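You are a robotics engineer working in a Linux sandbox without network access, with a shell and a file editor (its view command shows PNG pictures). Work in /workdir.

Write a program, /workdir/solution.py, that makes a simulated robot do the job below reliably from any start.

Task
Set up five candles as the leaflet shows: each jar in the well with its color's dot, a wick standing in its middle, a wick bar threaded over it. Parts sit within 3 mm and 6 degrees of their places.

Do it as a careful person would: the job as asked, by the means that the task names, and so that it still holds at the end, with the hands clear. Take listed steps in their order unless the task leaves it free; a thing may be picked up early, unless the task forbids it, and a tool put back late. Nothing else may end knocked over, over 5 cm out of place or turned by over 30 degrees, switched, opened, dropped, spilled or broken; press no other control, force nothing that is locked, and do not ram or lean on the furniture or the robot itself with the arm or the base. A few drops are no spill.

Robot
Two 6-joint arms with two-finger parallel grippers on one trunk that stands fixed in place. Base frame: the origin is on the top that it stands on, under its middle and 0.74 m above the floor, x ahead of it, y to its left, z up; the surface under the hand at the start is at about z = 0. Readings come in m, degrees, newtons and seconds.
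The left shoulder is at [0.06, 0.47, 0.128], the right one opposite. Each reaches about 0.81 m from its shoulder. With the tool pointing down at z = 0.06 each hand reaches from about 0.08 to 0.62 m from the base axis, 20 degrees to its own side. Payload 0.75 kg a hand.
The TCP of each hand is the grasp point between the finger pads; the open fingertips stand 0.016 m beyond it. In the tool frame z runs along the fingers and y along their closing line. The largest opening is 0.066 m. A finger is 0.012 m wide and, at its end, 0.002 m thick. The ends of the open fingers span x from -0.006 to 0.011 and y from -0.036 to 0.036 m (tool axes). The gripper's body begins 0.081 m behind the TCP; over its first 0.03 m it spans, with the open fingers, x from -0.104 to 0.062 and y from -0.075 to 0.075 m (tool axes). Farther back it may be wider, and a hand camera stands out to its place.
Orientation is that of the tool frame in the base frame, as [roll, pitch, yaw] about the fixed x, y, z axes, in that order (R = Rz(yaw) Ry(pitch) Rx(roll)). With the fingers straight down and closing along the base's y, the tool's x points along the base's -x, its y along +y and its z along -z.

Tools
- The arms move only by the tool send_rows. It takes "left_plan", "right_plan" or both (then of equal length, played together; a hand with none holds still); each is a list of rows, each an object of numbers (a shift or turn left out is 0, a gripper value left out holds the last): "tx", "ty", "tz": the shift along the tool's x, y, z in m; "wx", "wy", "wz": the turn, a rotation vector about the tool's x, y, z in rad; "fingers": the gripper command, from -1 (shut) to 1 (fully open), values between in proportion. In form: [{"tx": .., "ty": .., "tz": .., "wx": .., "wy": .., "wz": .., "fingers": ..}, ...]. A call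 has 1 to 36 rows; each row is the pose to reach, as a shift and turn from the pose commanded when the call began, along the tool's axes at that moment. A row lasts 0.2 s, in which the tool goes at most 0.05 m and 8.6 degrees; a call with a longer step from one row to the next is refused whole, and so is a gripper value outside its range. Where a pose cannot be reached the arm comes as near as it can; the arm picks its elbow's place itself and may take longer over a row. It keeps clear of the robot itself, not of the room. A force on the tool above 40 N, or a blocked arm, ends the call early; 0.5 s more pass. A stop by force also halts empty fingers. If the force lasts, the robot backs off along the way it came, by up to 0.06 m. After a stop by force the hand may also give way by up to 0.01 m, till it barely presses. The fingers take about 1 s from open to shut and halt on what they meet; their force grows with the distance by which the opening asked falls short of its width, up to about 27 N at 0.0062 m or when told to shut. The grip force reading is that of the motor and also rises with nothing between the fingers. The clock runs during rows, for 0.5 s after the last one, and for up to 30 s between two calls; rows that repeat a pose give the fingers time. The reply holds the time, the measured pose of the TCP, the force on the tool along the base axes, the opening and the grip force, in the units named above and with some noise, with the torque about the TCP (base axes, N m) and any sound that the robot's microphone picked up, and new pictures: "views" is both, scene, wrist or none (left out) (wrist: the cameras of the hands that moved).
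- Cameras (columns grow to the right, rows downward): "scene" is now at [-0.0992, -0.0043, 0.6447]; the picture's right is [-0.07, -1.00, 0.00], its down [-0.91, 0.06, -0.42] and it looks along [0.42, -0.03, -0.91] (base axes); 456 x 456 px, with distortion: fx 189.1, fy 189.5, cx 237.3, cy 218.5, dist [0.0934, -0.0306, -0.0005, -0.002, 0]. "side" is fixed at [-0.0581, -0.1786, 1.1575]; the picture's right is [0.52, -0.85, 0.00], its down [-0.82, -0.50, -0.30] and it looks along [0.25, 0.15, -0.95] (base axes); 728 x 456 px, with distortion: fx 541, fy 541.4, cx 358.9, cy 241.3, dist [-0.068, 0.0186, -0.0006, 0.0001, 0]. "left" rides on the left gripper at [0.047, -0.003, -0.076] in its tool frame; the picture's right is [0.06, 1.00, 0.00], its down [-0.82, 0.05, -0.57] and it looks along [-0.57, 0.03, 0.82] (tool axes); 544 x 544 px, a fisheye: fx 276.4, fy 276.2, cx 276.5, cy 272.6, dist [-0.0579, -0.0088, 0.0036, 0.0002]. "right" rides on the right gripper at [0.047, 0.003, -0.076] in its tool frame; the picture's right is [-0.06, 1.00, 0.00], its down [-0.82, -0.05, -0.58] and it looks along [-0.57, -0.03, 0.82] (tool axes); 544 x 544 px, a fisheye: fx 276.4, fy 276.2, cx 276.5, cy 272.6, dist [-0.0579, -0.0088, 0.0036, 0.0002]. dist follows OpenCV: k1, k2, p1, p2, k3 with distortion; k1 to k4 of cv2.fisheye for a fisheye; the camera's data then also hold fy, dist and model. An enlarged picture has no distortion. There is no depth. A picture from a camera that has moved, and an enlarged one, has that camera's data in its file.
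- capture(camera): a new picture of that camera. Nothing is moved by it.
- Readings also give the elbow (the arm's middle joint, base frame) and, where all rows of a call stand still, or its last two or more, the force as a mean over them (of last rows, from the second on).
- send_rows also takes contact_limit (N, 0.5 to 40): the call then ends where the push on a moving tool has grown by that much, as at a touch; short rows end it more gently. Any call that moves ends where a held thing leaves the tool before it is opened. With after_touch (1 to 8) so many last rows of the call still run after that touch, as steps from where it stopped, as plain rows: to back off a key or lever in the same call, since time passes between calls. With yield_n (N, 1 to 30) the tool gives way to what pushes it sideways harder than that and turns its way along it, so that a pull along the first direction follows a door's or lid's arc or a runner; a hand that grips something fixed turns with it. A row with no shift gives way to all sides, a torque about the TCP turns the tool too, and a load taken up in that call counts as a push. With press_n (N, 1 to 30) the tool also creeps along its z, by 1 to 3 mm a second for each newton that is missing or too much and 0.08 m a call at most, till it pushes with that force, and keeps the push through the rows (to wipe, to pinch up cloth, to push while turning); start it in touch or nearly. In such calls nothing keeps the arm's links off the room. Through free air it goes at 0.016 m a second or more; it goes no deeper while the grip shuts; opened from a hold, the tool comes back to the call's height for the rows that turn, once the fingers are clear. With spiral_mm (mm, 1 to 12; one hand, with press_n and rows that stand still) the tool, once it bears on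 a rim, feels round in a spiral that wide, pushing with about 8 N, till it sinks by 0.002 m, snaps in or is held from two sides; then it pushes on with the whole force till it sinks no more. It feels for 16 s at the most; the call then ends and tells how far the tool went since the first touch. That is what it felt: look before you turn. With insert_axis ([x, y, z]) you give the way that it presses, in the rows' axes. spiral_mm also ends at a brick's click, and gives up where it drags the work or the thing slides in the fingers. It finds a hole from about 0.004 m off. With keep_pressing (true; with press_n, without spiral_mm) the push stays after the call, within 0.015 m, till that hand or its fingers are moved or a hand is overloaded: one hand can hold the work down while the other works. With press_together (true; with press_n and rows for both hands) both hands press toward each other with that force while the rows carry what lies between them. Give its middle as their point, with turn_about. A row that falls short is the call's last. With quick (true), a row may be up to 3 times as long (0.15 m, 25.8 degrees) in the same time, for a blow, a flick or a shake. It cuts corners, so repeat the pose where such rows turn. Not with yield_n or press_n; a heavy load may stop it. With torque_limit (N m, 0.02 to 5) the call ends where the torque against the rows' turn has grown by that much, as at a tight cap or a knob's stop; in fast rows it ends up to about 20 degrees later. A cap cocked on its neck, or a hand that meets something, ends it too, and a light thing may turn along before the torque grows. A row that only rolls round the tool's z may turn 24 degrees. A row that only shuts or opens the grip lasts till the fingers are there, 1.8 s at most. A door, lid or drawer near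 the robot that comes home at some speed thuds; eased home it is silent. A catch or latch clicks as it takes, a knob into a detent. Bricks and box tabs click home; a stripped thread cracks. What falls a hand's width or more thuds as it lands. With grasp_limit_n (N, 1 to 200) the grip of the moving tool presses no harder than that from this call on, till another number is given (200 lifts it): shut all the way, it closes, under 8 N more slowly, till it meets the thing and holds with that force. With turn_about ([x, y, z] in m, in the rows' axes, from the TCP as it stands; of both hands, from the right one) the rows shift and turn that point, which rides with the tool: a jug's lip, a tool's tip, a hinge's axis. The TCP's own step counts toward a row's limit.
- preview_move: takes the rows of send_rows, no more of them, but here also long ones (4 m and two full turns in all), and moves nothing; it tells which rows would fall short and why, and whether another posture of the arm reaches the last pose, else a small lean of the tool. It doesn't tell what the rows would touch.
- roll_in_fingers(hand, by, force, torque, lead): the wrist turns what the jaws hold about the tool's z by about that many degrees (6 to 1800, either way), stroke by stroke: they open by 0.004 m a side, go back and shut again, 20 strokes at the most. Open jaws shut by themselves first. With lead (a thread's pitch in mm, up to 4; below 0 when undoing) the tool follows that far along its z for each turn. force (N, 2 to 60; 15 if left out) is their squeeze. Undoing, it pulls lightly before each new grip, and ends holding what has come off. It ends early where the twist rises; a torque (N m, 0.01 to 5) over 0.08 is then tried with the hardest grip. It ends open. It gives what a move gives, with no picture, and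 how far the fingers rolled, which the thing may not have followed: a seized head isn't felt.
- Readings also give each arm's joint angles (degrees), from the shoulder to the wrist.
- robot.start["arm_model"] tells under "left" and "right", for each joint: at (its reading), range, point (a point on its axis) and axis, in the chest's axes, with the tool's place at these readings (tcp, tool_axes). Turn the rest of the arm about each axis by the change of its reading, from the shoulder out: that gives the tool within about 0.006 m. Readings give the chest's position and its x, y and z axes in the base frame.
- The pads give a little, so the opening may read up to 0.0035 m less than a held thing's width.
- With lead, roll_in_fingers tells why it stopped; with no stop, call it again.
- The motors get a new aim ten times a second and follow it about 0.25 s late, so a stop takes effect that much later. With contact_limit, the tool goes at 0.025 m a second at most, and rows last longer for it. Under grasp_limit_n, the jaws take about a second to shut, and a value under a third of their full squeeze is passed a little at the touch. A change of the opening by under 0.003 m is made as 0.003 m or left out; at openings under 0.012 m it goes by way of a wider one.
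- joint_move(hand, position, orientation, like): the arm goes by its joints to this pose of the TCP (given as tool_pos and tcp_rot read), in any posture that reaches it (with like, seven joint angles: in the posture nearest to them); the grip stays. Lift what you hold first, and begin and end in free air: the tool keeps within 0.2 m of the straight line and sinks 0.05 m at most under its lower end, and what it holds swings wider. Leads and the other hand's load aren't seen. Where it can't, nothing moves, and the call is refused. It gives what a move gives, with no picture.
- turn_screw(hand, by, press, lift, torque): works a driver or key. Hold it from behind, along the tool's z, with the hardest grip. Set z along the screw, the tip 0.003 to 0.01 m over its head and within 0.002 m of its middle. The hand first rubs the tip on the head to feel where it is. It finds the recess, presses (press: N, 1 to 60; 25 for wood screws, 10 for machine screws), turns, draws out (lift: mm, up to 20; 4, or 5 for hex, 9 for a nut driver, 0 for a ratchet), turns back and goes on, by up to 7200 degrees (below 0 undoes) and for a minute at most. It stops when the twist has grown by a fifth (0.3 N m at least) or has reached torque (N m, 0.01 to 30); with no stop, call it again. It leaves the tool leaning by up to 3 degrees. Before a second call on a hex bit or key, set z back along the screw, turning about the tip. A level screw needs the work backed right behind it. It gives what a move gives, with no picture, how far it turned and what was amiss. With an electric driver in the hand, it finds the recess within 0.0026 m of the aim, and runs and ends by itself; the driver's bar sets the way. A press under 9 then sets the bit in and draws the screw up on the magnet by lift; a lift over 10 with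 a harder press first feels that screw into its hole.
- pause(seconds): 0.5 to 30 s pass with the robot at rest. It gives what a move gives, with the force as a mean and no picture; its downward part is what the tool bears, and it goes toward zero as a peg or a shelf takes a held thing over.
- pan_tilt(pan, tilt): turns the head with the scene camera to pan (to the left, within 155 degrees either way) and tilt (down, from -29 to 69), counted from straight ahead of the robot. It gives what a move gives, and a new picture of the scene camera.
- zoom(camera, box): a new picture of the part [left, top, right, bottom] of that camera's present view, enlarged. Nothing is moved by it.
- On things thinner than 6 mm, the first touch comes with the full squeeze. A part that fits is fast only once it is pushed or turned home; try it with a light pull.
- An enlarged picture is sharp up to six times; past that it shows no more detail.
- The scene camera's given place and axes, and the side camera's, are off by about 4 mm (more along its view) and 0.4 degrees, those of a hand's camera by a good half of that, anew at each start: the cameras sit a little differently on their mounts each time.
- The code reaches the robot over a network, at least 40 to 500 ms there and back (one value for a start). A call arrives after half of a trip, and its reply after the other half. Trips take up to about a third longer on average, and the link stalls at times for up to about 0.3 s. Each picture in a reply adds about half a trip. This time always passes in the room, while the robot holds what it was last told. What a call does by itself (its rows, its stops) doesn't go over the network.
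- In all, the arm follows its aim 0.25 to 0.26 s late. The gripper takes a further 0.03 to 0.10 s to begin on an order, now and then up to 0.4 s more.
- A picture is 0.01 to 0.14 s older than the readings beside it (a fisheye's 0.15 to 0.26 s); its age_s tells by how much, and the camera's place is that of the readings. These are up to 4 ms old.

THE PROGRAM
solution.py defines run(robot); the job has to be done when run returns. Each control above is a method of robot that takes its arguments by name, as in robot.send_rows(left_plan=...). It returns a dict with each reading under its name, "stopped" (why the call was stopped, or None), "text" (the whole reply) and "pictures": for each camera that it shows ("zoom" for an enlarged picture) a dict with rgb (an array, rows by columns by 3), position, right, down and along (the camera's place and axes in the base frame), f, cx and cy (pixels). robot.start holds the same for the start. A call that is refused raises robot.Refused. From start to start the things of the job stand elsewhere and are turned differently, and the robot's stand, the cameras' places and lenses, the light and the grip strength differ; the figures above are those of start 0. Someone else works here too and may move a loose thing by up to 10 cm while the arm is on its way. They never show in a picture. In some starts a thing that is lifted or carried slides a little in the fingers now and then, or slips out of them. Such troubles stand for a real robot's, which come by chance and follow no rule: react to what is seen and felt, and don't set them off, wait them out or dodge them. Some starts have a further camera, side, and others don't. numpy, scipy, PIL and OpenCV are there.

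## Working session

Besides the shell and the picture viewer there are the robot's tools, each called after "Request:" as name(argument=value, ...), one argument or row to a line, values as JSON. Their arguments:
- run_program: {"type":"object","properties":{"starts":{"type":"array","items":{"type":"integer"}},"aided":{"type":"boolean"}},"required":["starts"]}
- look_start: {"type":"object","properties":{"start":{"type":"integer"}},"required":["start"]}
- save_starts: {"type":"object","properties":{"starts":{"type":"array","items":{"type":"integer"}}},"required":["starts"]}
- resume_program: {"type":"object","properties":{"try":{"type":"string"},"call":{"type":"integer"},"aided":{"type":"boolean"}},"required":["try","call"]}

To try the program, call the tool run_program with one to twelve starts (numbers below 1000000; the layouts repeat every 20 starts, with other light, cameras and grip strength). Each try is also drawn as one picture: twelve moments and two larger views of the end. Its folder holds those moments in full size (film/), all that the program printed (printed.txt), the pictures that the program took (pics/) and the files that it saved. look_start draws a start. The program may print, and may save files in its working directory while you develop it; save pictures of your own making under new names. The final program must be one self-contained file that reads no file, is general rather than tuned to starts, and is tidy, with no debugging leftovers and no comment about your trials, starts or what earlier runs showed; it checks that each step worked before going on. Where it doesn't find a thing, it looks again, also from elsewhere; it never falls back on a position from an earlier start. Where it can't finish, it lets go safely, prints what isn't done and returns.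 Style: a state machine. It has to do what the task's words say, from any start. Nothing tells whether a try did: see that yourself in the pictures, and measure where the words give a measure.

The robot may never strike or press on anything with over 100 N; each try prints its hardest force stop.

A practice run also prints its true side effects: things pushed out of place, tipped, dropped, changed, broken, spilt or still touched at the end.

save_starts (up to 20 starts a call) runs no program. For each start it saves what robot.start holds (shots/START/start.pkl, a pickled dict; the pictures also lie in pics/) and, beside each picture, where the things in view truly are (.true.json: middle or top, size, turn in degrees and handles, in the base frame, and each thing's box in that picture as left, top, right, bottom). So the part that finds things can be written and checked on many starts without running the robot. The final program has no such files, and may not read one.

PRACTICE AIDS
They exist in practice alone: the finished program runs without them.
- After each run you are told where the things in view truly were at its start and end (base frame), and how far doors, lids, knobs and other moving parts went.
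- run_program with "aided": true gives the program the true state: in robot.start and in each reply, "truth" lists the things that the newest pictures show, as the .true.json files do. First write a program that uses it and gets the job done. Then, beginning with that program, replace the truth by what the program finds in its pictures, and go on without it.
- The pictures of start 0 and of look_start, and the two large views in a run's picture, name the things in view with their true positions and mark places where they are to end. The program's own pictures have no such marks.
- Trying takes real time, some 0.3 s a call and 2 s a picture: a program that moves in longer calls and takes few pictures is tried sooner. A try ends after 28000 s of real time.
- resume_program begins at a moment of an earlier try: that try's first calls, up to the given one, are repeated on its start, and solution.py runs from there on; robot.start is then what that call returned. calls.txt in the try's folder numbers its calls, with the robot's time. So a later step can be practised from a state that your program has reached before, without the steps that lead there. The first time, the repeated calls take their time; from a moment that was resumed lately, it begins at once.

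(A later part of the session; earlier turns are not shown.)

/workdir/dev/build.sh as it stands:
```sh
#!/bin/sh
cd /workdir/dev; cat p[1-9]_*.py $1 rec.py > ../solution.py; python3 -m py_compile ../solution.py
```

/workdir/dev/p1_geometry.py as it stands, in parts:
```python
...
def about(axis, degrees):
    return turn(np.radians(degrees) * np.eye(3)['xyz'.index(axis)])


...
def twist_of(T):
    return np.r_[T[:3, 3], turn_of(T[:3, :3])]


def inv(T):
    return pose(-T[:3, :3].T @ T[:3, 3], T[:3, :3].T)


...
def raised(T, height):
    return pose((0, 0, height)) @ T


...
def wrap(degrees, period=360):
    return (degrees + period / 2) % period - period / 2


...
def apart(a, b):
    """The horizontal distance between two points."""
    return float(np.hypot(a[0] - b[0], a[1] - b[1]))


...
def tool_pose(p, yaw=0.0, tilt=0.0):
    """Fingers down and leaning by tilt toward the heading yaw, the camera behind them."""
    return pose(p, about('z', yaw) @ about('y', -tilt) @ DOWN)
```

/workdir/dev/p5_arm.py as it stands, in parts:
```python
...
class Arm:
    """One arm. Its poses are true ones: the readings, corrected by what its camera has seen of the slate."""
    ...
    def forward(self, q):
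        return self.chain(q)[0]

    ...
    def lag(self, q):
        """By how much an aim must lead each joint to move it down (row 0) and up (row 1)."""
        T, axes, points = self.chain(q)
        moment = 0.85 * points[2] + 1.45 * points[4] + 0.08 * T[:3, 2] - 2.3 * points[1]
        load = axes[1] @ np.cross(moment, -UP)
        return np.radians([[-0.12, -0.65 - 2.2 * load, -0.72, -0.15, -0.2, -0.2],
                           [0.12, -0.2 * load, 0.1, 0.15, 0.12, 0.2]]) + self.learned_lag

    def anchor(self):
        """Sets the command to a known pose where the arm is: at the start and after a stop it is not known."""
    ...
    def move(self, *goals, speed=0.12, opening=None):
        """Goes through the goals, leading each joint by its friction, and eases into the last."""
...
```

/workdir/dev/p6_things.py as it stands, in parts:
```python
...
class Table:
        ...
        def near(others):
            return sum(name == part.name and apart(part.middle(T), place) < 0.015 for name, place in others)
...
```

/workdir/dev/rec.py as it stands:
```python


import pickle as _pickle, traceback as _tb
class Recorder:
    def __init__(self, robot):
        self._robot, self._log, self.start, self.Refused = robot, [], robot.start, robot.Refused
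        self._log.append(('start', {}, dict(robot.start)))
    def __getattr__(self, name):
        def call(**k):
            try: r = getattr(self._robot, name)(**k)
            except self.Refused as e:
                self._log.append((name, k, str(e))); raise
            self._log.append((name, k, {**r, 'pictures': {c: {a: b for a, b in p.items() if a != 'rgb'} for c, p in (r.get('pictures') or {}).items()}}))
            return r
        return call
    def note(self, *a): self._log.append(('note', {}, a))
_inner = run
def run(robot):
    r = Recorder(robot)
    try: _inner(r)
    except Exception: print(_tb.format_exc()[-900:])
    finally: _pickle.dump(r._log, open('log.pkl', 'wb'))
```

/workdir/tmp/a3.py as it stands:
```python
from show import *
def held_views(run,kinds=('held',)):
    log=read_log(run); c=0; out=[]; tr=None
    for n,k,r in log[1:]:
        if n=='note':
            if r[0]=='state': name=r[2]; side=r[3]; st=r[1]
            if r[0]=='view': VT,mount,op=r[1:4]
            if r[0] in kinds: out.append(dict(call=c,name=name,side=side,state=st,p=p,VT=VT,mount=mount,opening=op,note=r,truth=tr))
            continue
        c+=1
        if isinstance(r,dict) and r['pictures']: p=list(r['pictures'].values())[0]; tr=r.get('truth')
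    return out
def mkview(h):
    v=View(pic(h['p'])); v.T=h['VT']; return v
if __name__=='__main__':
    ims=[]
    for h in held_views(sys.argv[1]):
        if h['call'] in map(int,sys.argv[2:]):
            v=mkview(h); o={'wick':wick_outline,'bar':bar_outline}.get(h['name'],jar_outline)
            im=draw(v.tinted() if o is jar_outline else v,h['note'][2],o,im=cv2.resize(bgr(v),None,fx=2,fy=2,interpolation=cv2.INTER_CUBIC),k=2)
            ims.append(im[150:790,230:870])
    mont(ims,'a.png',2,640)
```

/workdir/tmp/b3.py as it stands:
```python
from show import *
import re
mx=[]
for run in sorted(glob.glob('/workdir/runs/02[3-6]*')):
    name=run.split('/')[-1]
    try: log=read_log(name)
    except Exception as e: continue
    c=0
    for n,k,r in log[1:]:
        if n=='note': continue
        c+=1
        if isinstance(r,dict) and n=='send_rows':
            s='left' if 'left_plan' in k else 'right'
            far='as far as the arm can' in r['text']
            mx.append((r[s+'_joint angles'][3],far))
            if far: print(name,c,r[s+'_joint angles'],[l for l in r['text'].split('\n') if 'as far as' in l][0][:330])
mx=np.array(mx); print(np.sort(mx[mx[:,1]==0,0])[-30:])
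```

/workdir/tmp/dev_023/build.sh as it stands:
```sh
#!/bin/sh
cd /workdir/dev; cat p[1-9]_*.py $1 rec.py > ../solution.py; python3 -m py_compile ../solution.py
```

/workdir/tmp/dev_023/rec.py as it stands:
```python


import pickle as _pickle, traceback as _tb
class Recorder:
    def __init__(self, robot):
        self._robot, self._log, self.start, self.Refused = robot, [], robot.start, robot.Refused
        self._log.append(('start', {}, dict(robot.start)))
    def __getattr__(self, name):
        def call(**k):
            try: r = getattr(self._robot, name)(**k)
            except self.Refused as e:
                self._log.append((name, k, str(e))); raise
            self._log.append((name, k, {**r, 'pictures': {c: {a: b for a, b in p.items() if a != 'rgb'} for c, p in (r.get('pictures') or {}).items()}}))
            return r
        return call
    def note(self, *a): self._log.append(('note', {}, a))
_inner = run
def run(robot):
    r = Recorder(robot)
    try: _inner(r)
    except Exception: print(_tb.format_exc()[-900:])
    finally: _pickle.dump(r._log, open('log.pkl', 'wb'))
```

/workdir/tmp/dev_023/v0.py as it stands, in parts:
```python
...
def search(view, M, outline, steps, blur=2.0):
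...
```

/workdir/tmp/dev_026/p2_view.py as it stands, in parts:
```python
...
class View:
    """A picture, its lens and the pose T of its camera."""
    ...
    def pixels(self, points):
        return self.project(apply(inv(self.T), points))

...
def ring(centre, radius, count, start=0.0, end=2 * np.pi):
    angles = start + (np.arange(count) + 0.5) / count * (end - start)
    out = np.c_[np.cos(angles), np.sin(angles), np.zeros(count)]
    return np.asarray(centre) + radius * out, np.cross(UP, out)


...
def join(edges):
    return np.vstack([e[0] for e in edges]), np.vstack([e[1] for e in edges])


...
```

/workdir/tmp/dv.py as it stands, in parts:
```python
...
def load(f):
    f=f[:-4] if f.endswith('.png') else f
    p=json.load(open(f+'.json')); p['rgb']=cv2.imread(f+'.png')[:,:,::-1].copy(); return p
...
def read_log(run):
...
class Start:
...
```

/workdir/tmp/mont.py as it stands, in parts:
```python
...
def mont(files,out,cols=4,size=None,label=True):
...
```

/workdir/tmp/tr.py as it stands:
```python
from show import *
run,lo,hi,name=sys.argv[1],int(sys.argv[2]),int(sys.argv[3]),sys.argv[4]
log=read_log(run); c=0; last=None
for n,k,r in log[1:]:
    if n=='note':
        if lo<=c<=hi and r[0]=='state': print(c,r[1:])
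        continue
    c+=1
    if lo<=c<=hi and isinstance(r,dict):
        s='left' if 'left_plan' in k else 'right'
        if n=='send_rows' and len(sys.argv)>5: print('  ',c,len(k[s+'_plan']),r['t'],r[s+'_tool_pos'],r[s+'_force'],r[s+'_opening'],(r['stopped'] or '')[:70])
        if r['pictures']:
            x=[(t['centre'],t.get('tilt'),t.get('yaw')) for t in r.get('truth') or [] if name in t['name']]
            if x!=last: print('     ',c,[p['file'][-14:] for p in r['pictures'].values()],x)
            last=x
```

View /workdir/tmp/a.png

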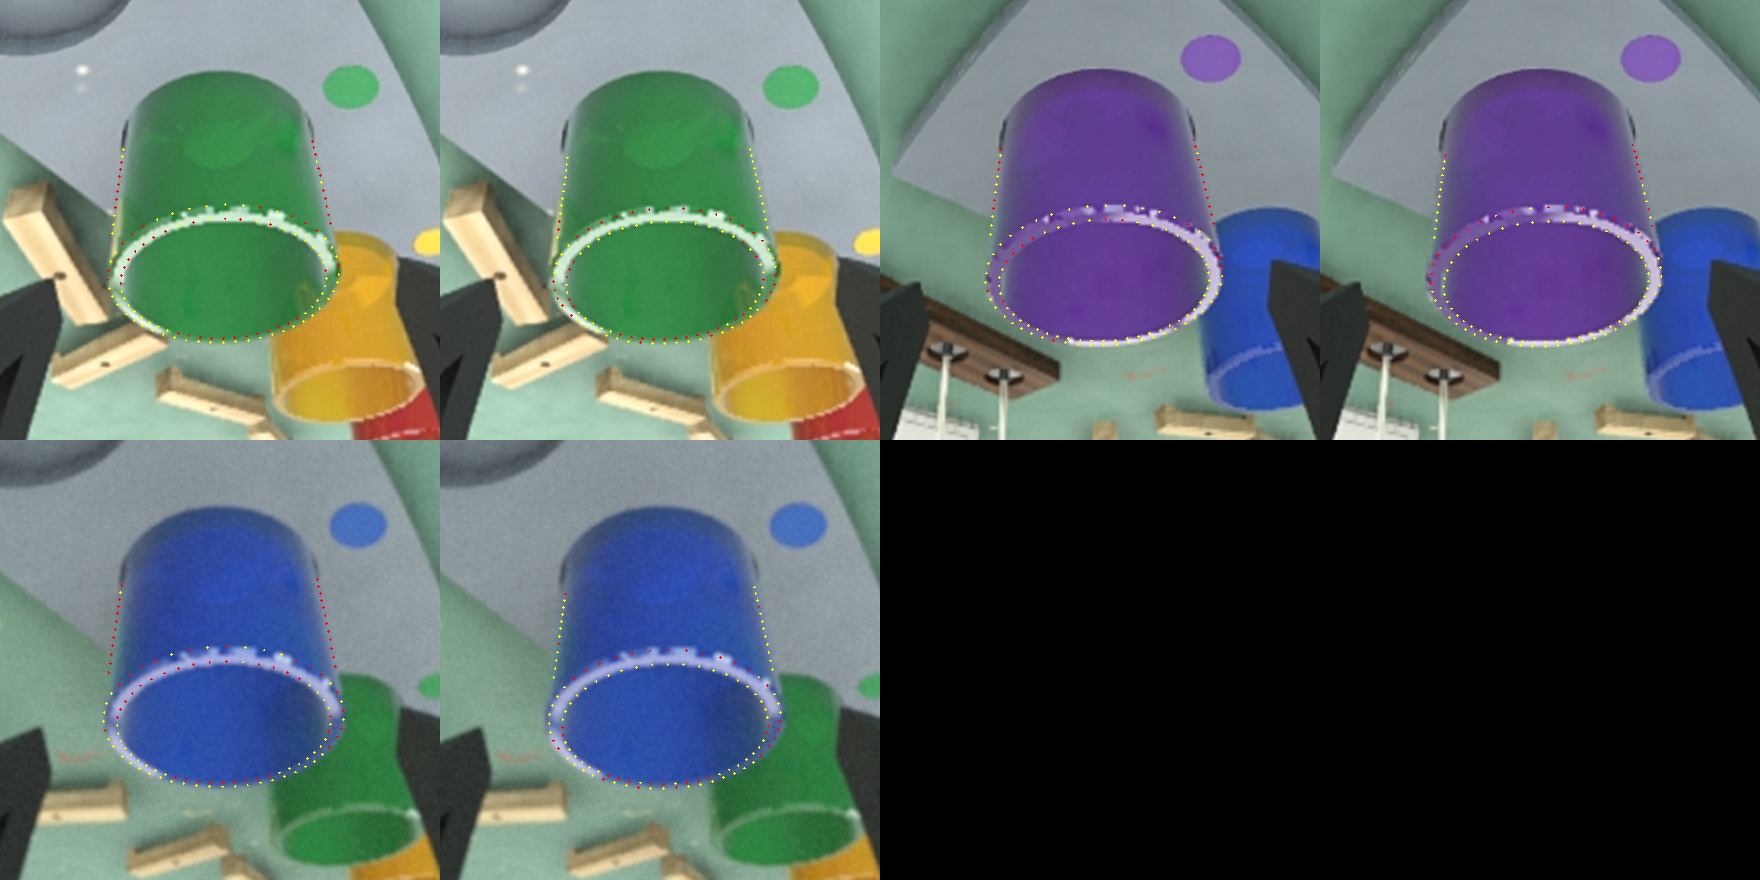

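```bash
cd /workdir/tmp; python3 b3.py | head -0; sed -i 's/02\[3-6\]\*/028*/' b3.py; python3 b3.py | head -6 | cut -c1-250; python3 show.py 028_start20 0 2000 plan | head -20;  python3 show.py 028_start39 38 75 plan,held,align,state,settle | cut -c1-120
```

```text
028_start20 118 [46.6, -36.1, 0.0, 150.4, 1.2, 64.7, 31.9] left hand out of reach, approached as far as the arm can: row 3 (row 3: the arm would meet the robot's body; short by 0.007 m and 0.0 degrees)
028_start20 132 [46.1, -35.6, 0.0, 150.6, 1.3, 64.2, 31.7] left hand out of reach, approached as far as the arm can: row 3 (row 3: the arm would meet the robot's body; short by 0.005 m and 0.0 degrees)
028_start20 232 [31.1, -19.7, 0.0, 144.6, 11.6, 70.9, -153.5] left hand out of reach, approached as far as the arm can: row 5 (row 5: the arm would meet the robot's body; short by 0.009 m and 0.0 degrees)
[153.3 153.4 153.4 153.4 153.4 153.4 154.  154.5 154.7 155.  155.  155.  155.2 155.8 155.8 155.8 157.  157.  157.1 157.6 157.7 157.8 158.  158.  159.  159.2 159.2 159.3 159.3 159.3]
35 plan red jar right cost1.7 tilt20 at[399 -381 52] goal[216 122 9]
68 plan yellow jar right cost0.3 tilt10 at[340 -504 52] goal[216 40 9]
109 plan green jar left cost2.7 tilt0 at[168 372 51] goal[216 -42 9]
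126 plan green jar left cost6.5 tilt0 at[161 371 52] goal[180 320 0]
140 plan blue jar left cost1.8 tilt20 at[258 222 52] goal[216 -124 9]
176 plan purple jar left cost3.4 tilt10 at[444 351 52] goal[320 0 0]
199 plan purple jar right cost0.3 tilt10 at[320 -0 52] goal[216 -206 9]
224 plan green jar left cost6.8 tilt20 at[161 372 52] goal[100 -120 0]
240 plan green jar left cost6.2 tilt10 at[166 373 52] goal[216 -42 9]
267 plan wick left cost4.3 tilt20 at[321 -88 89] goal[216 122 16]
292 plan wick right cost2.5 tilt10 at[334 -249 90] goal[216 40 16]
321 plan wick right cost1.6 tilt0 at[324 -127 89] goal[216 -42 16]
344 plan wick right cost1.7 tilt0 at[329 -168 89] goal[216 -124 16]
370 plan wick right cost1.6 tilt0 at[332 -208 89] goal[216 -206 16]
394 plan bar left cost3.9 tilt0 at[26 235 20] goal[216 122 65]
430 plan bar left cost3.5 tilt10 at[410 37 20] goal[216 40 65]
460 plan bar right cost3.4 tilt0 at[420 -118 20] goal[216 -42 65]
489 plan bar left cost7.6 tilt10 at[386 251 20] goal[360 20 0]
511 plan bar right cost4.1 tilt10 at[360 21 21] goal[216 -124 65]
541 plan bar left cost9.4 tilt20 at[310 126 21] goal[400 0 0]
43 state ('take', 'red jar', 'right', 0)
43 settle 0 [0.3 -0.1 -0.5][-0.3 0.0 0.1]
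44 settle 0 [0.2 0.0 -0.6][-0.1 0.0 -0.3]
45 state ('lift', 'red jar', 'right', 0)
47 held p059 q0.85 [-0.2 0.1 -0.2][-0.1 0.1 -0.0] lean0.2 open55.3
47 state ('carry', 'red jar', 'right', 0)
50 state ('insert_jar', 'red jar', 'right', 0)
51 held p064 q0.88 [-0.0 -0.3 0.1][-0.2 0.0 0.0] lean0.9 open55.3
51 settle 0 [0.6 5.3 -10.0][0.8 -0.4 0.1]
52 settle 1 [-0.8 -0.3 4.3][0.9 -0.1 -0.0]
53 settle 2 [0.7 1.5 3.9][0.5 -0.2 0.0]
54 settle 3 [0.3 1.3 3.1][0.3 0.0 0.0]
55 settle 4 [0.6 1.1 2.6][0.3 -0.1 -0.2]
56 settle 5 [1.4 1.1 2.9][0.1 -0.2 -0.0]
57 settle 6 [0.1 0.9 0.4][0.3 -0.1 0.0]
58 settle 7 [-0.9 -1.0 0.4][-0.1 0.1 0.0]
59 settle 8 [-0.1 -1.0 0.3][-0.0 0.1 0.0]
60 held p075 q0.84 [-0.0 -0.0 0.0][-0.1 0.0 -0.0] lean0.1 open55.3
60 align [-0.2 -1.1 0.3][-0.0 0.1 0.0]
60 settle 0 [-0.2 -1.1 0.3][-0.0 0.1 0.0]
61 settle 1 [0.5 0.7 0.6][0.4 -0.1 0.0]
62 settle 2 [-0.3 -0.7 1.1][-0.0 0.1 -0.1]
63 settle 3 [0.1 -0.4 1.4][0.1 -0.0 -0.1]
64 held p080 q0.84 [-0.0 0.0 -0.0][0.0 -0.0 0.0] lean0.1 open55.3
64 align [0.2 -0.5 1.3][0.1 -0.0 -0.1]
67 held p083 q0.86 [0.1 0.0 0.0][-0.0 -0.1 0.0] lean0.1 open55.3
67 state ('release', 'red jar', 'right', 0)
69 state ('check', 'red jar', 'right', 0)
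70 state ('choose', 'red jar', 'right', 0)
71 plan yellow jar right cost0.0 tilt0 at[256 -449 52] goal[216 -16 9]
71 state ('approach', 'yellow jar', 'right', 1)Exception ignored on flushing sys.stdout:
BrokenPipeError: [Errno 32] Broken pipe
```

```bash
cd /workdir/dev; cat > x_near.py <<'EOF'


def run(robot):
    import json
    out = []
    for side in ('left', 'right'):
        arm = Arm(robot, side)
        arm.anchor()
        arm.move(arm.parking)
        for bearing in (-45, 15) if side == 'left' else (-45,):
            for z in (0.05, 0.018):
                for r in (0.12, 0.135, 0.15, 0.165, 0.18, 0.2):
                    for tilt in (0, 10, 20, 30):
                        p = arm.shoulder * (1, 1, 0) + about('z', bearing * arm.sign) @ (r, 0, z)
                        tws = list(range(0, 130, 15)) + [60, 0] + list(range(-15, -130, -15))
                        Ts = [raised(tool_pose(p, bearing * arm.sign, 0), 0.1)] + [tool_pose(p, bearing * arm.sign + t, tilt) for t in tws]
                        start = inv(arm.forward(arm.aim))
                        plan = [dict(zip(arm.ROW_KEYS, twist_of(start @ T).tolist())) for T in Ts]
                        try:
                            text = robot.preview_move(**{side + '_plan': plan})['text']
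                        except robot.Refused as e:
                            text = 'REFUSED ' + str(e)
                        out.append((side, bearing, z, r, tilt, tws, text))
    json.dump(out, open('near.json', 'w'))
EOF
cd ..; sh dev/build.sh x_near.py
```

```text
(no output)
```

Request:
run_program(
  starts=[20],
  aided=true,
)

```text
start 20: the program ran to its end; ended at 66 s after 151 calls; force stops 0; side effects: none; picture: runs/029_start20/film.png
truly, at the start (base frame, m): red candle jar middle [0.394, -0.389, 0.031], turned 82.0 degrees; waxed wick middle [0.314, -0.097, 0.051], turned -86.0 degrees; wick bar middle [0.412, -0.128, 0.008], turned -133.0 degrees; yellow candle jar middle [0.334, -0.512, 0.031], turned 169.0 degrees; waxed wick middle [0.317, -0.137, 0.051], turned -86.0 degrees; wick bar middle [0.022, 0.228, 0.008], turned 32.0 degrees; green candle jar middle [0.16, 0.364, 0.031], turned -16.0 degrees; waxed wick middle [0.32, -0.177, 0.051], turned -86.0 degrees; wick bar middle [0.304, 0.117, 0.008], turned 100.0 degrees; blue candle jar middle [0.253, 0.213, 0.031], turned -61.0 degrees; waxed wick middle [0.323, -0.216, 0.051], turned -86.0 degrees; wick bar middle [0.379, 0.242, 0.008], turned 27.0 degrees; purple candle jar middle [0.437, 0.342, 0.031], turned 29.0 degrees; waxed wick middle [0.326, -0.256, 0.051], turned -86.0 degrees; wick bar middle [0.403, 0.029, 0.008], turned -59.0 degrees; leaflet middle [0.553, -0.418, 0.133], turned -92.0 degrees
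truly, at the end (base frame, m): red candle jar middle [0.394, -0.389, 0.031], turned 82.0 degrees; waxed wick middle [0.314, -0.097, 0.051], turned -86.0 degrees; wick bar middle [0.412, -0.128, 0.008], turned -133.0 degrees; yellow candle jar middle [0.334, -0.512, 0.031], turned 169.0 degrees; waxed wick middle [0.317, -0.137, 0.051], turned -86.0 degrees; wick bar middle [0.022, 0.228, 0.008], turned 32.0 degrees; green candle jar middle [0.16, 0.364, 0.031], turned -16.0 degrees; waxed wick middle [0.32, -0.177, 0.051], turned -86.0 degrees; wick bar middle [0.304, 0.117, 0.008], turned 100.0 degrees; blue candle jar middle [0.253, 0.213, 0.031], turned -61.0 degrees; waxed wick middle [0.323, -0.216, 0.051], turned -86.0 degrees; wick bar middle [0.379, 0.242, 0.008], turned 27.0 degrees; purple candle jar middle [0.437, 0.342, 0.031], turned 29.0 degrees; waxed wick middle [0.326, -0.256, 0.051], turned -86.0 degrees; wick bar middle [0.403, 0.029, 0.008], turned -59.0 degrees; red mosaic tile middle [0.207, 0.55, 0.008], turned -65.0 degrees
```

```bash
cd /workdir; sh dev/build.sh; python3 - <<'EOF'
import json,re
d=json.load(open('runs/029_start20/near.json'))
print(d[9][:5],d[9][6][:900])
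EOF
```

```text
['left', -45, 0.05, 0.15, 10] left hand would fall short: row 4, 5, 6, 7, 8, 9, 10, 11, 12, 14, 15, 16, 17, 18, 19, 20 (row 4: the arm would meet the robot's body; short by 0.0 m and 13.0 degrees; no clear posture reaches the last pose from here)
```

```bash
cd /workdir; python3 - <<'EOF'
import json,re
d=json.load(open('runs/029_start20/near.json'))
last=None
for side,b,z,r,tilt,tws,text in d:
    m=re.search(r'short: row ([\d, ]+)',text); bad=set(map(int,re.findall(r'\d+',m.group(1)))) if m else set()
    ok={}
    for i,t in enumerate(tws): ok[t]=ok.get(t,False) or (i+2 not in bad)
    if (side,b,z,r)!=last: print(); print(side[0],b,z,f'{r:.3f}',end=' ')
    last=(side,b,z,r); print(''.join('.' if ok[t] else 'X' for t in sorted(ok)) if 'REFUSED' not in text else text[:30],end=' ')
EOF
```

```text
l -45 0.05 0.120 XXXXXXXXXXXXXXXXX XXXXXXXXXXXXXXXXX XXXXXXXXXXXXXXXXX XXXXXXXXXXXXXXXXX 
l -45 0.05 0.135 XXXXXXX..XXXXXXXX XXXXXXXX.XXXXXXXX XXXXXXXXXXXXXXXXX XXXXXXXXXXXXXXXXX 
l -45 0.05 0.150 XXXXXX....XXXXXXX XXXXXXX...XXXXXXX XXXXXXXX.XXXXXXXX XXXXXXXXXXXXXXXXX 
l -45 0.05 0.165 XXXXX.......XXXXX XXXXXX.....XXXXXX XXXXXXX...XXXXXXX XXXXXXX..XXXXXXXX 
l -45 0.05 0.180 ................. ................. XXXXXX.....XXXXXX XXXXXX....XXXXXXX 
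l -45 0.05 0.200 ................. ................. ................. ................. 
l -45 0.018 0.120 XXXXXXXXXXXXXXXXX XXXXXXXXXXXXXXXXX XXXXXXXXXXXXXXXXX XXXXXXXXXXXXXXXXX 
l -45 0.018 0.135 XXXXXXXXXXXXXXXXX XXXXXXXXXXXXXXXXX XXXXXXXXXXXXXXXXX XXXXXXXXXXXXXXXXX 
l -45 0.018 0.150 XXXXXXX...XXXXXXX XXXXXXXXXXXXXXXXX XXXXXXXXXXXXXXXXX XXXXXXXXXXXXXXXXX 
l -45 0.018 0.165 XXXXXX.....XXXXXX XXXXXXXXXXXXXXXXX XXXXXXXXXXXXXXXXX XXXXXXXXXXXXXXXXX 
l -45 0.018 0.180 XXXXX.......XXXXX XXXXXXXXXXXXXXXXX XXXXXXXXXXXXXXXXX XXXXXXXXXXXXXXXXX 
l -45 0.018 0.200 ................. ................. XXXXXXXXXXXXXXXXX XXXXXXXXXXXXXXXXX 
l 15 0.05 0.120 XXXXXXXXXXXXXXXXX XXXXXXXXXXXXXXXXX XXXXXXXXXXXXXXXXX XXXXXXXXXXXXXXXXX 
l 15 0.05 0.135 XXXXXXX..XXXXXXXX XXXXXXXXXXXXXXXXX XXXXXXXXXXXXXXXXX XXXXXXXXXXXXXXXXX 
l 15 0.05 0.150 XXXXXX....XXXXXXX XXXXXXX..XXXXXXXX XXXXXXXXXXXXXXXXX XXXXXXXXXXXXXXXXX 
l 15 0.05 0.165 XXXXX......XXXXXX XXXXXX.....XXXXXX XXXXXX....XXXXXXX XXXXXXXX.XXXXXXXX 
l 15 0.05 0.180 ................. XXXXXXXX......... XXXXXX.....XXXXXX XXXXXXXX.XXXXXXXX 
l 15 0.05 0.200 ................. ................. ................. ................. 
l 15 0.018 0.120 XXXXXXXXXXXXXXXXX XXXXXXXXXXXXXXXXX XXXXXXXXXXXXXXXXX XXXXXXXXXXXXXXXXX 
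l 15 0.018 0.135 XXXXXXXXXXXXXXXXX XXXXXXXXXXXXXXXXX XXXXXXXXXXXXXXXXX XXXXXXXXXXXXXXXXX 
l 15 0.018 0.150 XXXXXXX...XXXXXXX XXXXXXXXXXXXXXXXX XXXXXXXXXXXXXXXXX XXXXXXXXXXXXXXXXX 
l 15 0.018 0.165 XXXXXX.....XXXXXX XXXXXXXXXXXXXXXXX XXXXXXXXXXXXXXXXX XXXXXXXXXXXXXXXXX 
l 15 0.018 0.180 XXXX........XXXXX XXXXXXXXXXXXXXXXX XXXXXXXXXXXXXXXXX XXXXXXXXXXXXXXXXX 
l 15 0.018 0.200 ................. ................. XXXXXXXXXXXXXXXXX XXXXXXXXXXXXXXXXX 
r -45 0.05 0.120 XXXXXXXXXXXXXXXXX XXXXXXXXXXXXXXXXX XXXXXXXXXXXXXXXXX XXXXXXXXXXXXXXXXX 
r -45 0.05 0.135 XXXXXXXX..XXXXXXX XXXXXXXX.XXXXXXXX XXXXXXXXXXXXXXXXX XXXXXXXXXXXXXXXXX 
r -45 0.05 0.150 XXXXXXX....XXXXXX XXXXXXX...XXXXXXX XXXXXXXX.XXXXXXXX XXXXXXXXXXXXXXXXX 
r -45 0.05 0.165 XXXXXX......XXXXX XXXXXX.....XXXXXX XXXXXXX...XXXXXXX XXXXXXXX..XXXXXXX 
r -45 0.05 0.180 ................. ................. XXXXXX.....XXXXXX XXXXXXX....XXXXXX 
r -45 0.05 0.200 ................. ................. ................. ................. 
r -45 0.018 0.120 XXXXXXXXXXXXXXXXX XXXXXXXXXXXXXXXXX XXXXXXXXXXXXXXXXX XXXXXXXXXXXXXXXXX 
r -45 0.018 0.135 XXXXXXXXXXXXXXXXX XXXXXXXXXXXXXXXXX XXXXXXXXXXXXXXXXX XXXXXXXXXXXXXXXXX 
r -45 0.018 0.150 XXXXXXX...XXXXXXX XXXXXXXXXXXXXXXXX XXXXXXXXXXXXXXXXX XXXXXXXXXXXXXXXXX 
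r -45 0.018 0.165 XXXXXX.....XXXXXX XXXXXXXXXXXXXXXXX XXXXXXXXXXXXXXXXX XXXXXXXXXXXXXXXXX 
r -45 0.018 0.180 XXXXX........XXXX XXXXXXXXXXXXXXXXX XXXXXXXXXXXXXXXXX XXXXXXXXXXXXXXXXX 
r -45 0.018 0.200 ................. ................. XXXXXXXXXXXXXX... XXXXXXXXXXXXXXXXX 
```

```bash
cd /workdir/tmp; cat > b10.py <<'EOF'
from a3 import *
ims=[]
for name,calls in (('028_start20',(112,114,129,231,243)),):
    for h in held_views(name,('view',)):
        if h['mount'] is not None and 105<h['call']<250 and h['state']=='approach' and h['name']=='green jar' and len(ims)<2:
            v=mkview(h); im=bgr(v)
            for R,z in ((0.115,0.03),(0.075,0.03),(0.075,0.08),(0.075,0.12),(0.075,0.16)):
                for p in v.pixels(ring((0.06,0.47,z),R,90)[0]):
                    if np.abs(p).max()<2000: cv2.circle(im,tuple(int(a) for a in p),1,(0,255,255),-1)
            ims.append(im)
v=View(load('/workdir/start0/pics/000_side')); im=bgr(v)
for s in(1,-1):
  for R,z in ((0.115,0.03),(0.075,0.03),(0.075,0.16)):
    for p in v.pixels(ring((0.06,0.47*s,z),R,40)[0]): cv2.circle(im,tuple(int(a) for a in p),1,(0,255,255),-1)
ims.append(cv2.copyMakeBorder(im,0,88,0,0,0)[:,184:])
v=View(load('/workdir/start0/pics/000_scene')); im=cv2.resize(bgr(v),None,fx=2,fy=2)
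for s in(1,-1):
  for R,z in ((0.115,0.03),(0.075,0.03),(0.075,0.16)):
    for p in v.pixels(ring((0.06,0.47*s,z),R,40)[0]): cv2.circle(im,tuple(int(a*2) for a in p),1,(0,255,255),-1)
ims.append(im[300:844,368:])
mont(ims,'a.png',2,544)
EOF
python3 b10.py
```

```text
(no output)
```

View /workdir/tmp/a.png

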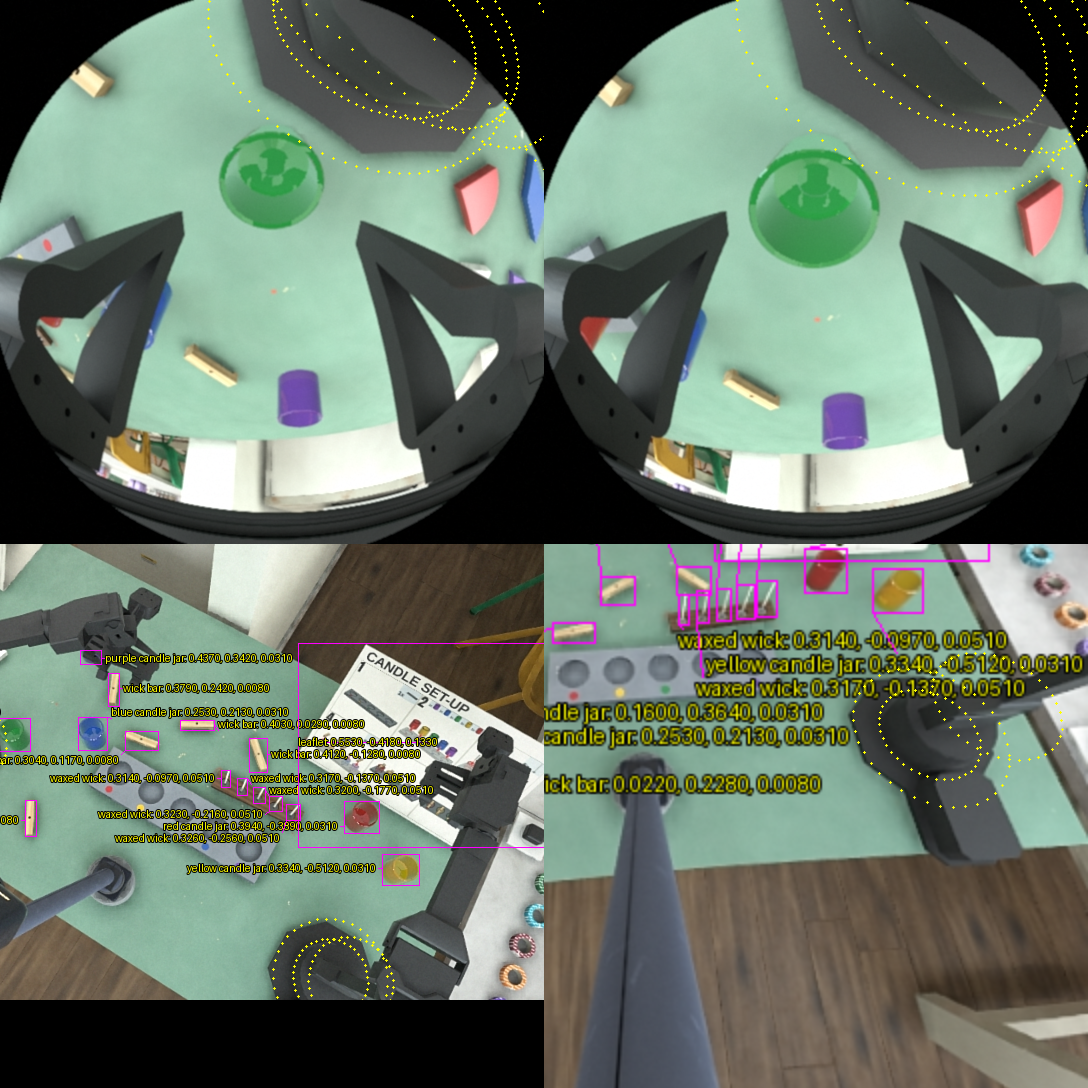

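```bash
cd /workdir/tmp; python3 show.py 028_start39 0 2000 state > /tmp/s.txt; grep -B3 -A3 recover /tmp/s.txt | head -8; c=$(grep recover /tmp/s.txt | head -1 | cut -d' ' -f1); python3 show.py 028_start39 $((c-22)) $((c+14)) plan,held,align,state,down | cut -c1-130
```

```text
155 state ('lift', 'blue jar', 'left', 3)
157 state ('carry', 'blue jar', 'left', 3)
161 state ('insert_jar', 'blue jar', 'left', 3)
171 state ('recover', 'blue jar', 'left', 3)
172 state ('lift', 'blue jar', 'left', 3)
174 state ('carry', 'blue jar', 'left', 3)
176 state ('put_down', 'blue jar', 'left', 3)
149 state ('take', 'blue jar', 'left', 3)
155 state ('lift', 'blue jar', 'left', 3)
157 held p185 q0.78 [0.0 -0.1 0.3][-0.2 -0.1 0.0] lean0.4 open55.0
157 state ('carry', 'blue jar', 'left', 3)
161 state ('insert_jar', 'blue jar', 'left', 3)
162 held p191 q0.70 [0.1 0.1 -0.3][0.3 -0.1 -0.0] lean1.1 open54.5
171 held p201 q0.61 [-0.5 -4.2 0.2][-5.8 0.5 -0.0] lean6.0 open54.2
171 align [0.0 3.9 -0.7][6.0 -0.4 0.1]
171 state ('recover', 'blue jar', 'left', 3)
172 state ('lift', 'blue jar', 'left', 3)
174 held p204 q0.69 [-0.2 -0.1 0.0][-0.1 0.3 -0.0] lean5.3 open54.2
174 state ('carry', 'blue jar', 'left', 3)
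176 state ('put_down', 'blue jar', 'left', 3)
177 held p207 q0.73 [0.0 0.0 0.2][-0.1 0.0 0.0] lean0.0 open54.2
181 state ('choose', 'blue jar', 'left', 3)
182 plan blue jar right cost0.0 tilt0 at[100 -179 52] goal[216 -180 9]
182 state ('approach', 'blue jar', 'right', 3)
```

```bash
cd /workdir/tmp; python3 tr.py 028_start39 156 182 'blue candle' 1 | cut -c1-140; python3 a3.py 028_start39 162 171 174 177
```

```text
   156 7 280.1 [0.2451, 0.3199, 0.0744] [1.7, -2.5, -11.2] 0.055 
      157 ['s/185_left.png'] [([0.251, 0.326, 0.049], 0, 113.0)]
157 ('carry', 'blue jar', 'left', 3)
   159 16 293.0 [0.2172, 0.0707, 0.1693] [-2.7, 9.8, -3.7] 0.055 
   160 8 295.3 [0.2019, -0.112, 0.1669] [-4.9, 18.2, -6.2] 0.0545 
   161 10 297.9 [0.2057, -0.1865, 0.0851] [-7.0, 23.2, -3.6] 0.0545 
161 ('insert_jar', 'blue jar', 'left', 3)
      162 ['s/191_left.png'] [([0.212, -0.181, 0.06], 1, 50.0)]
   163 6 300.2 [0.2042, -0.1891, 0.0727] [2.8, -11.5, 12.9] 0.0545 
   164 9 302.7 [0.2036, -0.1862, 0.0682] [1.9, -6.2, 3.8] 0.0545 
   165 11 305.6 [0.205, -0.1851, 0.0677] [-1.1, 2.7, 0.8] 0.0545 
   166 10 308.2 [0.2032, -0.1865, 0.0724] [2.7, -9.0, 4.1] 0.0542 
   167 9 310.7 [0.2044, -0.1866, 0.0719] [0.9, -7.6, 7.1] 0.0542 
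   168 9 313.1 [0.2047, -0.1842, 0.0686] [-5.3, 22.8, -3.7] 0.0542 
   169 9 315.6 [0.203, -0.1872, 0.0768] [-0.8, 2.7, 1.9] 0.0542 
   170 3 316.9 [0.2049, -0.1878, 0.0782] [2.0, -6.3, -0.4] 0.0542 
      171 ['s/201_left.png'] [([0.211, -0.184, 0.053], 6, 48.0)]
171 ('recover', 'blue jar', 'left', 3)
   172 6 319.2 [0.2044, -0.1866, 0.0873] [0.8, -4.6, -7.5] 0.0542 
172 ('lift', 'blue jar', 'left', 3)
   173 7 321.2 [0.2019, -0.1766, 0.1025] [6.9, -26.2, -0.7] 0.0542 
      174 ['s/204_left.png'] [([0.208, -0.172, 0.078], 5, 48.0)]
174 ('carry', 'blue jar', 'left', 3)
   176 11 324.8 [0.0873, -0.1887, 0.076] [-1.6, 25.3, -3.2] 0.0542 
176 ('put_down', 'blue jar', 'left', 3)
      177 ['s/207_left.png'] [([0.094, -0.182, 0.052], 0, 37.0)]
   178 7 327.3 [0.0879, -0.189, 0.0616] [0.3, -6.4, 3.7] 0.0542 
   179 7 329.4 [0.0862, -0.1893, 0.0551] [1.0, -11.0, 9.8] 0.0542 
   180 2 330.6 [0.0859, -0.1894, 0.0536] [0.5, -7.0, 3.5] 0.066 
   181 9 333.1 [0.0906, -0.1689, 0.0977] [1.7, -23.9, -1.2] 0.066 
181 ('choose', 'blue jar', 'left', 3)
      182 ['/212_scene.png'] [([0.093, -0.183, 0.031], 0, 37.0)]
182 ('approach', 'blue jar', 'right', 3)
```

View /workdir/tmp/a.png

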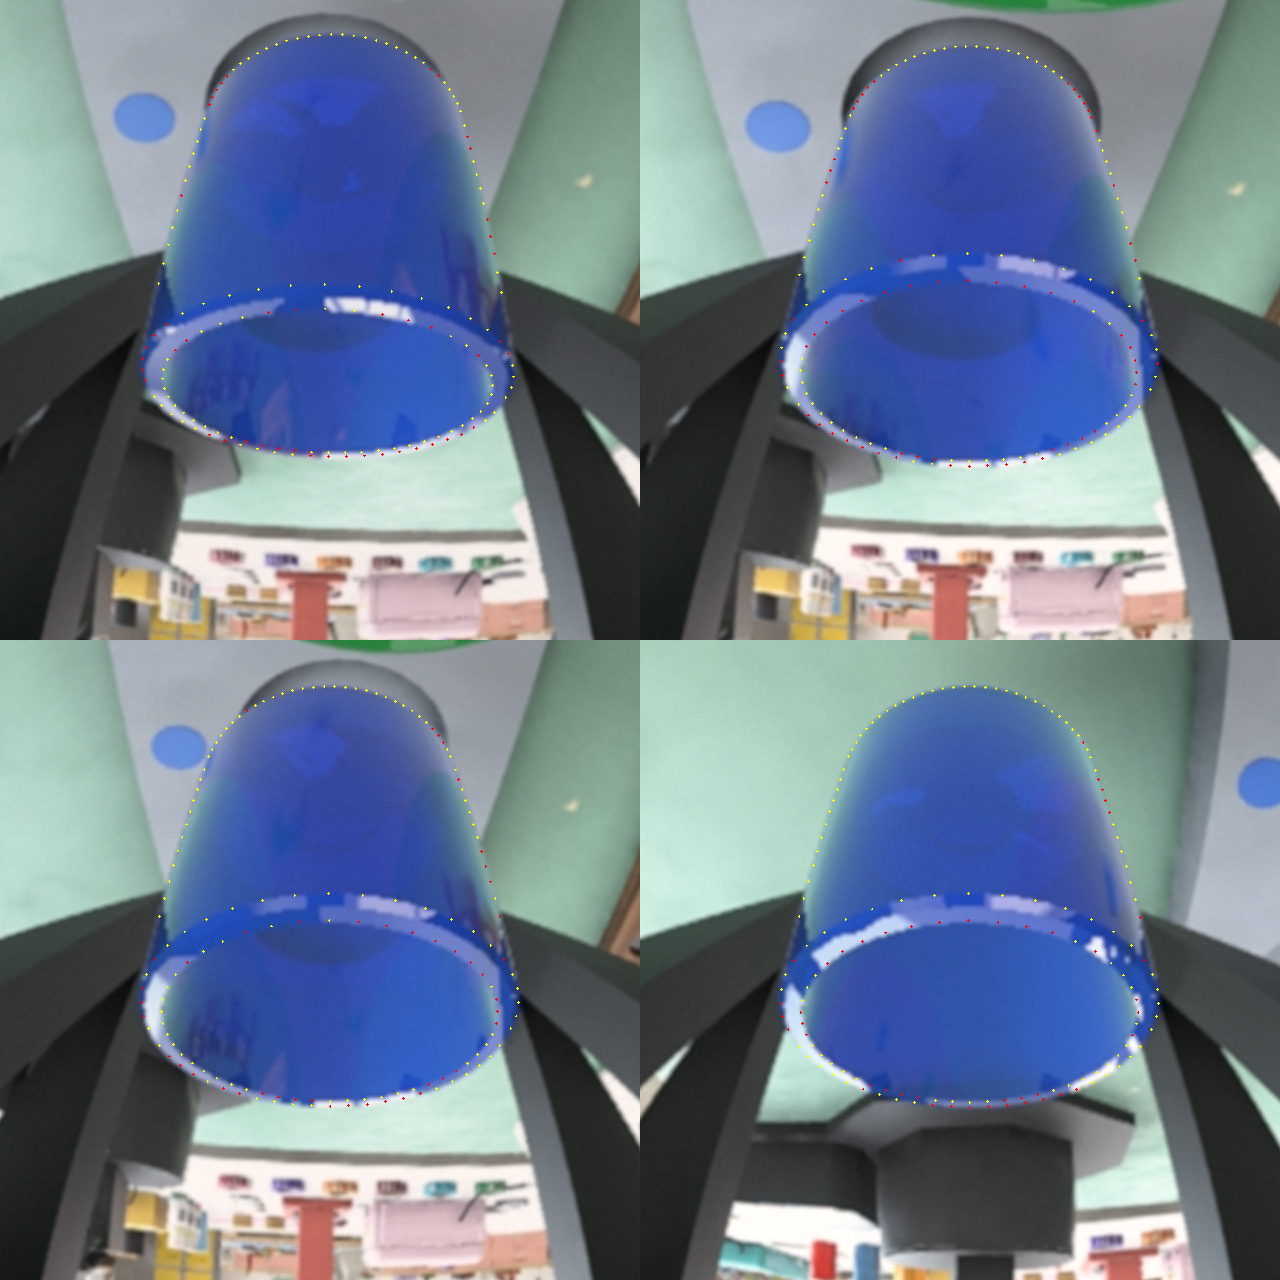

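```bash
cd /workdir/tmp; cat > b11.py <<'EOF'
from show import *
rows={}
for run in sorted(glob.glob('/workdir/runs/02[678]*')):
    log=pickle.load(open(run+'/log.pkl','rb')); arms={s:Arm(Start([(0,0,read_log(run.split('/')[-1])[0][2])]),s) for s in('left','right')} if not rows else arms
    st=None; prev={}; lastq={}
    for n,k,r in log[1:]:
        if n!='note': continue
        if r[0]=='state': st=r
        if r[0]=='sent':
            side,aim,q=r[1:]
            if side in lastq and st[2]:
                a=arms[side]; dq=q-lastq[side]; lag=a.lag(q); T=a.forward(q); rr=apart(T[:3,3],a.shoulder)
                held=st[1] in('lift','carry','insert_jar','insert_wick','thread_bar','seat_bar','put_down')
                kind=st[2].split()[-1] if held else 'none'
                if st[1] in('lift',) or st[1]=='approach' or (st[1].startswith('insert') or st[1]=='thread_bar') and prev.get('settle')==0 and dq[1]!=0:
                    for j in(1,2):
                        if abs(dq[j])>0.01: rows.setdefault((kind,j,int(dq[j]>0)),[]).append((rr,np.degrees((aim-q)[j]-lag[int(dq[j]>0),j])))
            lastq[side]=q; prev={}
        if r[0]=='settle': prev={'settle':r[1] if r[2][2]<-0.005 else -1}
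for k in sorted(rows):
    v=np.array(rows[k]); print(k,' | '.join(f'{np.median(v[m,1]):5.2f}±{v[m,1].std():.2f} n{m.sum():3d}' if m.sum() else ' '*16 for m in [(v[:,0]>=a)&(v[:,0]<b) for a,b in((0,.3),(.3,.4),(.4,.5),(.5,.56),(.56,.7))]))
EOF
python3 b11.py
```

```text
('bar', 1, 0)  0.13±0.04 n  2 | -0.05±0.15 n 14 | -0.04±0.16 n 60 | -0.06±0.17 n 59 | -0.01±0.27 n 32
('bar', 1, 1)  0.04±0.15 n 16 |  0.05±0.14 n 25 | -0.09±0.17 n 13 | -0.31±0.00 n  1 |                 
('bar', 2, 0)  0.02±0.03 n  2 |  0.03±0.17 n 14 |  0.04±0.21 n 60 | -0.02±0.26 n 59 |  0.03±0.36 n 31
('bar', 2, 1) -0.05±0.19 n 26 | -0.05±0.19 n 34 | -0.12±0.22 n 57 | -0.05±0.29 n  6 |                 
('jar', 1, 0) -0.10±0.18 n 66 | -0.19±0.13 n 35 | -0.20±0.14 n 31 | -0.34±0.12 n 11 | -0.24±0.19 n 14
('jar', 1, 1)  0.06±0.16 n 28 | -0.00±0.13 n 35 | -0.24±0.11 n 31 | -0.33±0.13 n 24 | -0.45±0.16 n 33
('jar', 2, 0) -0.08±0.14 n 68 | -0.08±0.14 n 36 | -0.07±0.17 n 32 | -0.01±0.32 n 15 | -0.04±0.39 n 16
('jar', 2, 1) -0.20±0.11 n  7 | -0.13±0.09 n 12 | -0.25±0.20 n  6 | -0.07±0.20 n 18 | -0.17±0.31 n 33
('none', 1, 0)  0.29±0.61 n419 |  0.10±0.85 n118 |  0.19±1.05 n 46 |                  |                 
('none', 1, 1)  0.31±0.21 n309 |  0.08±0.21 n282 | -0.06±0.21 n246 | -0.12±0.25 n181 | -0.16±0.22 n 93
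('none', 2, 0) -0.10±0.23 n296 | -0.11±0.27 n133 | -0.09±0.41 n126 | -0.10±0.64 n105 | -0.05±0.52 n 70
('none', 2, 1) -0.16±0.48 n442 | -0.07±0.39 n263 | -0.12±0.35 n163 | -0.06±0.30 n 78 | -0.06±0.34 n 15
('wick', 1, 0)  0.23±0.22 n 12 |  0.08±0.18 n 93 | -0.00±0.14 n 29 |  0.10±0.12 n  3 | -0.02±0.04 n  2
('wick', 1, 1)  0.18±0.15 n 48 |  0.02±0.15 n 53 | -0.10±0.13 n 48 | -0.08±0.15 n 20 | -0.13±0.14 n 13
('wick', 2, 0) -0.11±0.07 n 12 | -0.03±0.19 n 92 | -0.01±0.21 n 31 | -0.12±0.38 n  3 | -0.29±0.57 n  4
('wick', 2, 1) -0.14±0.18 n 18 | -0.09±0.21 n 31 | -0.19±0.19 n 24 | -0.16±0.34 n 15 | -0.07±0.24 n  8
```

```bash
cd /workdir/tmp; cat > b12.py <<'EOF'
from show import *
E={}
for run in sorted(sum([glob.glob(f'/workdir/runs/{a}*') for a in sys.argv[1:]],[])):
    log=pickle.load(open(run+'/log.pkl','rb')); T=[r['truth'] for n,k,r in log if isinstance(r,dict) and r.get('truth')]
    sl=[t for x in T for t in x if 'slate' in t['name']][-1]['centre']; wells=np.array([(sl[0]+0.006,sl[1]+(2-k)*0.082) for k in range(5)])
    last={}
    for x in T[-5:]:
        for t in x:
            d=np.array(t['centre'][:2])-wells; k=np.argmin(np.hypot(*d.T))
            if np.hypot(*d[k])<0.02 and 'slate' not in t['name']: last[t['name'].split()[-1],k]=(*(d[k]*1000),t['tilt'],wrap(t['yaw'],180))
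    for (n,k),v in last.items(): E.setdefault(n,[]).append(v+(np.array(v[:2])-last['jar',k][:2]).tolist().__class__(()).__class__(()) if 0 else (*v,*(np.array(v[:2])-last['jar',k][:2])))
for n,v in E.items():
    v=np.array(v); print(n,len(v),'mean',v.mean(0),'sd',v.std(0),'dist',np.percentile(np.hypot(v[:,0],v[:,1]),[50,90,100]),'to jar',np.percentile(np.hypot(v[:,4],v[:,5]),[50,90,100]),'tilt',v[:,2].max())
B=[]
for run in sorted(sum([glob.glob(f'/workdir/runs/{a}*') for a in sys.argv[1:]],[])):
    log=pickle.load(open(run+'/log.pkl','rb'))
    for n,k,r in log:
        if n!='note': continue
        if r[0]=='state': st=r
        if r[0]=='down' and st[1]=='seat_bar': d=r[2]
        if r[0]=='check' and st[2]=='bar' and st[1]=='check': B.append(np.r_[d[:3]*1000,r[2][:3]*1000,st[3]=='left',st[4]])
B=np.array(B)
for s in(0,1): print('held',B[B[:,6]==s].mean(0),B[B[:,6]==s].std(0))
EOF
python3 b12.py 027 028
```

```text
jar 60 mean [0.33 0.3  0.   9.95 0.   0.  ] sd [ 0.51  0.76  0.   55.18  0.    0.  ] dist [1.   1.41 1.41] to jar [0. 0. 0.] tilt 0.0
wick 60 mean [ 0.12  0.15  0.12 -8.62 -0.22 -0.15] sd [ 0.63  0.68  0.32 76.27  0.58  0.54] dist [1.   1.41 1.41] to jar [1.   1.04 1.41] tilt 1.0
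bar 60 mean [ 0.32  0.43  0.   -0.02 -0.02  0.13] sd [0.97 0.78 0.   0.13 0.9  0.72] dist [1.41 2.   2.24] to jar [1.   1.41 2.24] tilt 0.0
held [-0.09  0.36  0.1  -0.1   0.48 -0.07  0.    2.64] [0.65 0.54 0.36 0.93 0.83 0.36 0.   1.07]
held [-0.07 -0.33 -0.05  0.05  0.23 -0.11  1.    0.25] [0.48 0.56 0.4  0.82 0.7  0.51 0.   0.43]
```

```bash
cd /workdir/tmp; cat > b13.py <<'EOF'
from show import *
tot=0
for run in sorted(glob.glob('/workdir/runs/02[0-8]*')):
    try: log=pickle.load(open(run+'/log.pkl','rb'))
    except Exception: continue
    tot+=1; c=0; takes=0; ev=[]; pend=None
    for n,k,r in log[1:]:
        if n=='note':
            if r[0]=='state': st=r; takes+=r[1]=='lift'
            continue
        c+=1
        if isinstance(r,dict):
            if 'left the tool' in (r.get('stopped') or ''):
                p=r[st[3]+'_tool_pos']; pend=[c,takes,st[1],st[2],[int(x*1000) for x in p]]; ev.append(pend)
            elif pend and r.get('truth') and r['pictures']:
                t=[t for t in r['truth'] if t['name'].startswith(pend[3].split()[0])]
                if t: pend.append(([int(x*1000) for x in t[0]['centre']],t[0]['tilt'])); pend=None
    if ev: print(run.split('/')[-1],*ev,sep='\n   ')
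print(tot)
EOF
python3 b13.py
```

```text
020_start4
   [141, 0, 'carry', 'purple jar', [254, 110, 91]]
023_start21
   [481, 0, 'carry', 'purple jar', [151, -138, 97], ([116, -54, 31], 0)]
023_start25
   [213, 0, 'carry', 'purple jar', [304, 44, 146], ([323, -15, 28], 90)]
023_start29
   [253, 0, 'carry', 'purple jar', [330, 292, 88], ([318, 365, 31], 0)]
025_start30
   [178, 6, 'carry', 'purple jar', [195, 4, 143], ([197, 3, 31], 0)]
028_start48
   [46, 1, 'carry', 'red jar', [239, -307, 94], ([247, -351, 31], 0)]
   [95, 3, 'carry', 'yellow jar', [296, -288, 91], ([315, -354, 31], 0)]
   [212, 7, 'carry', 'purple jar', [147, 126, 99], ([-22, 248, 28], 90)]
41
```

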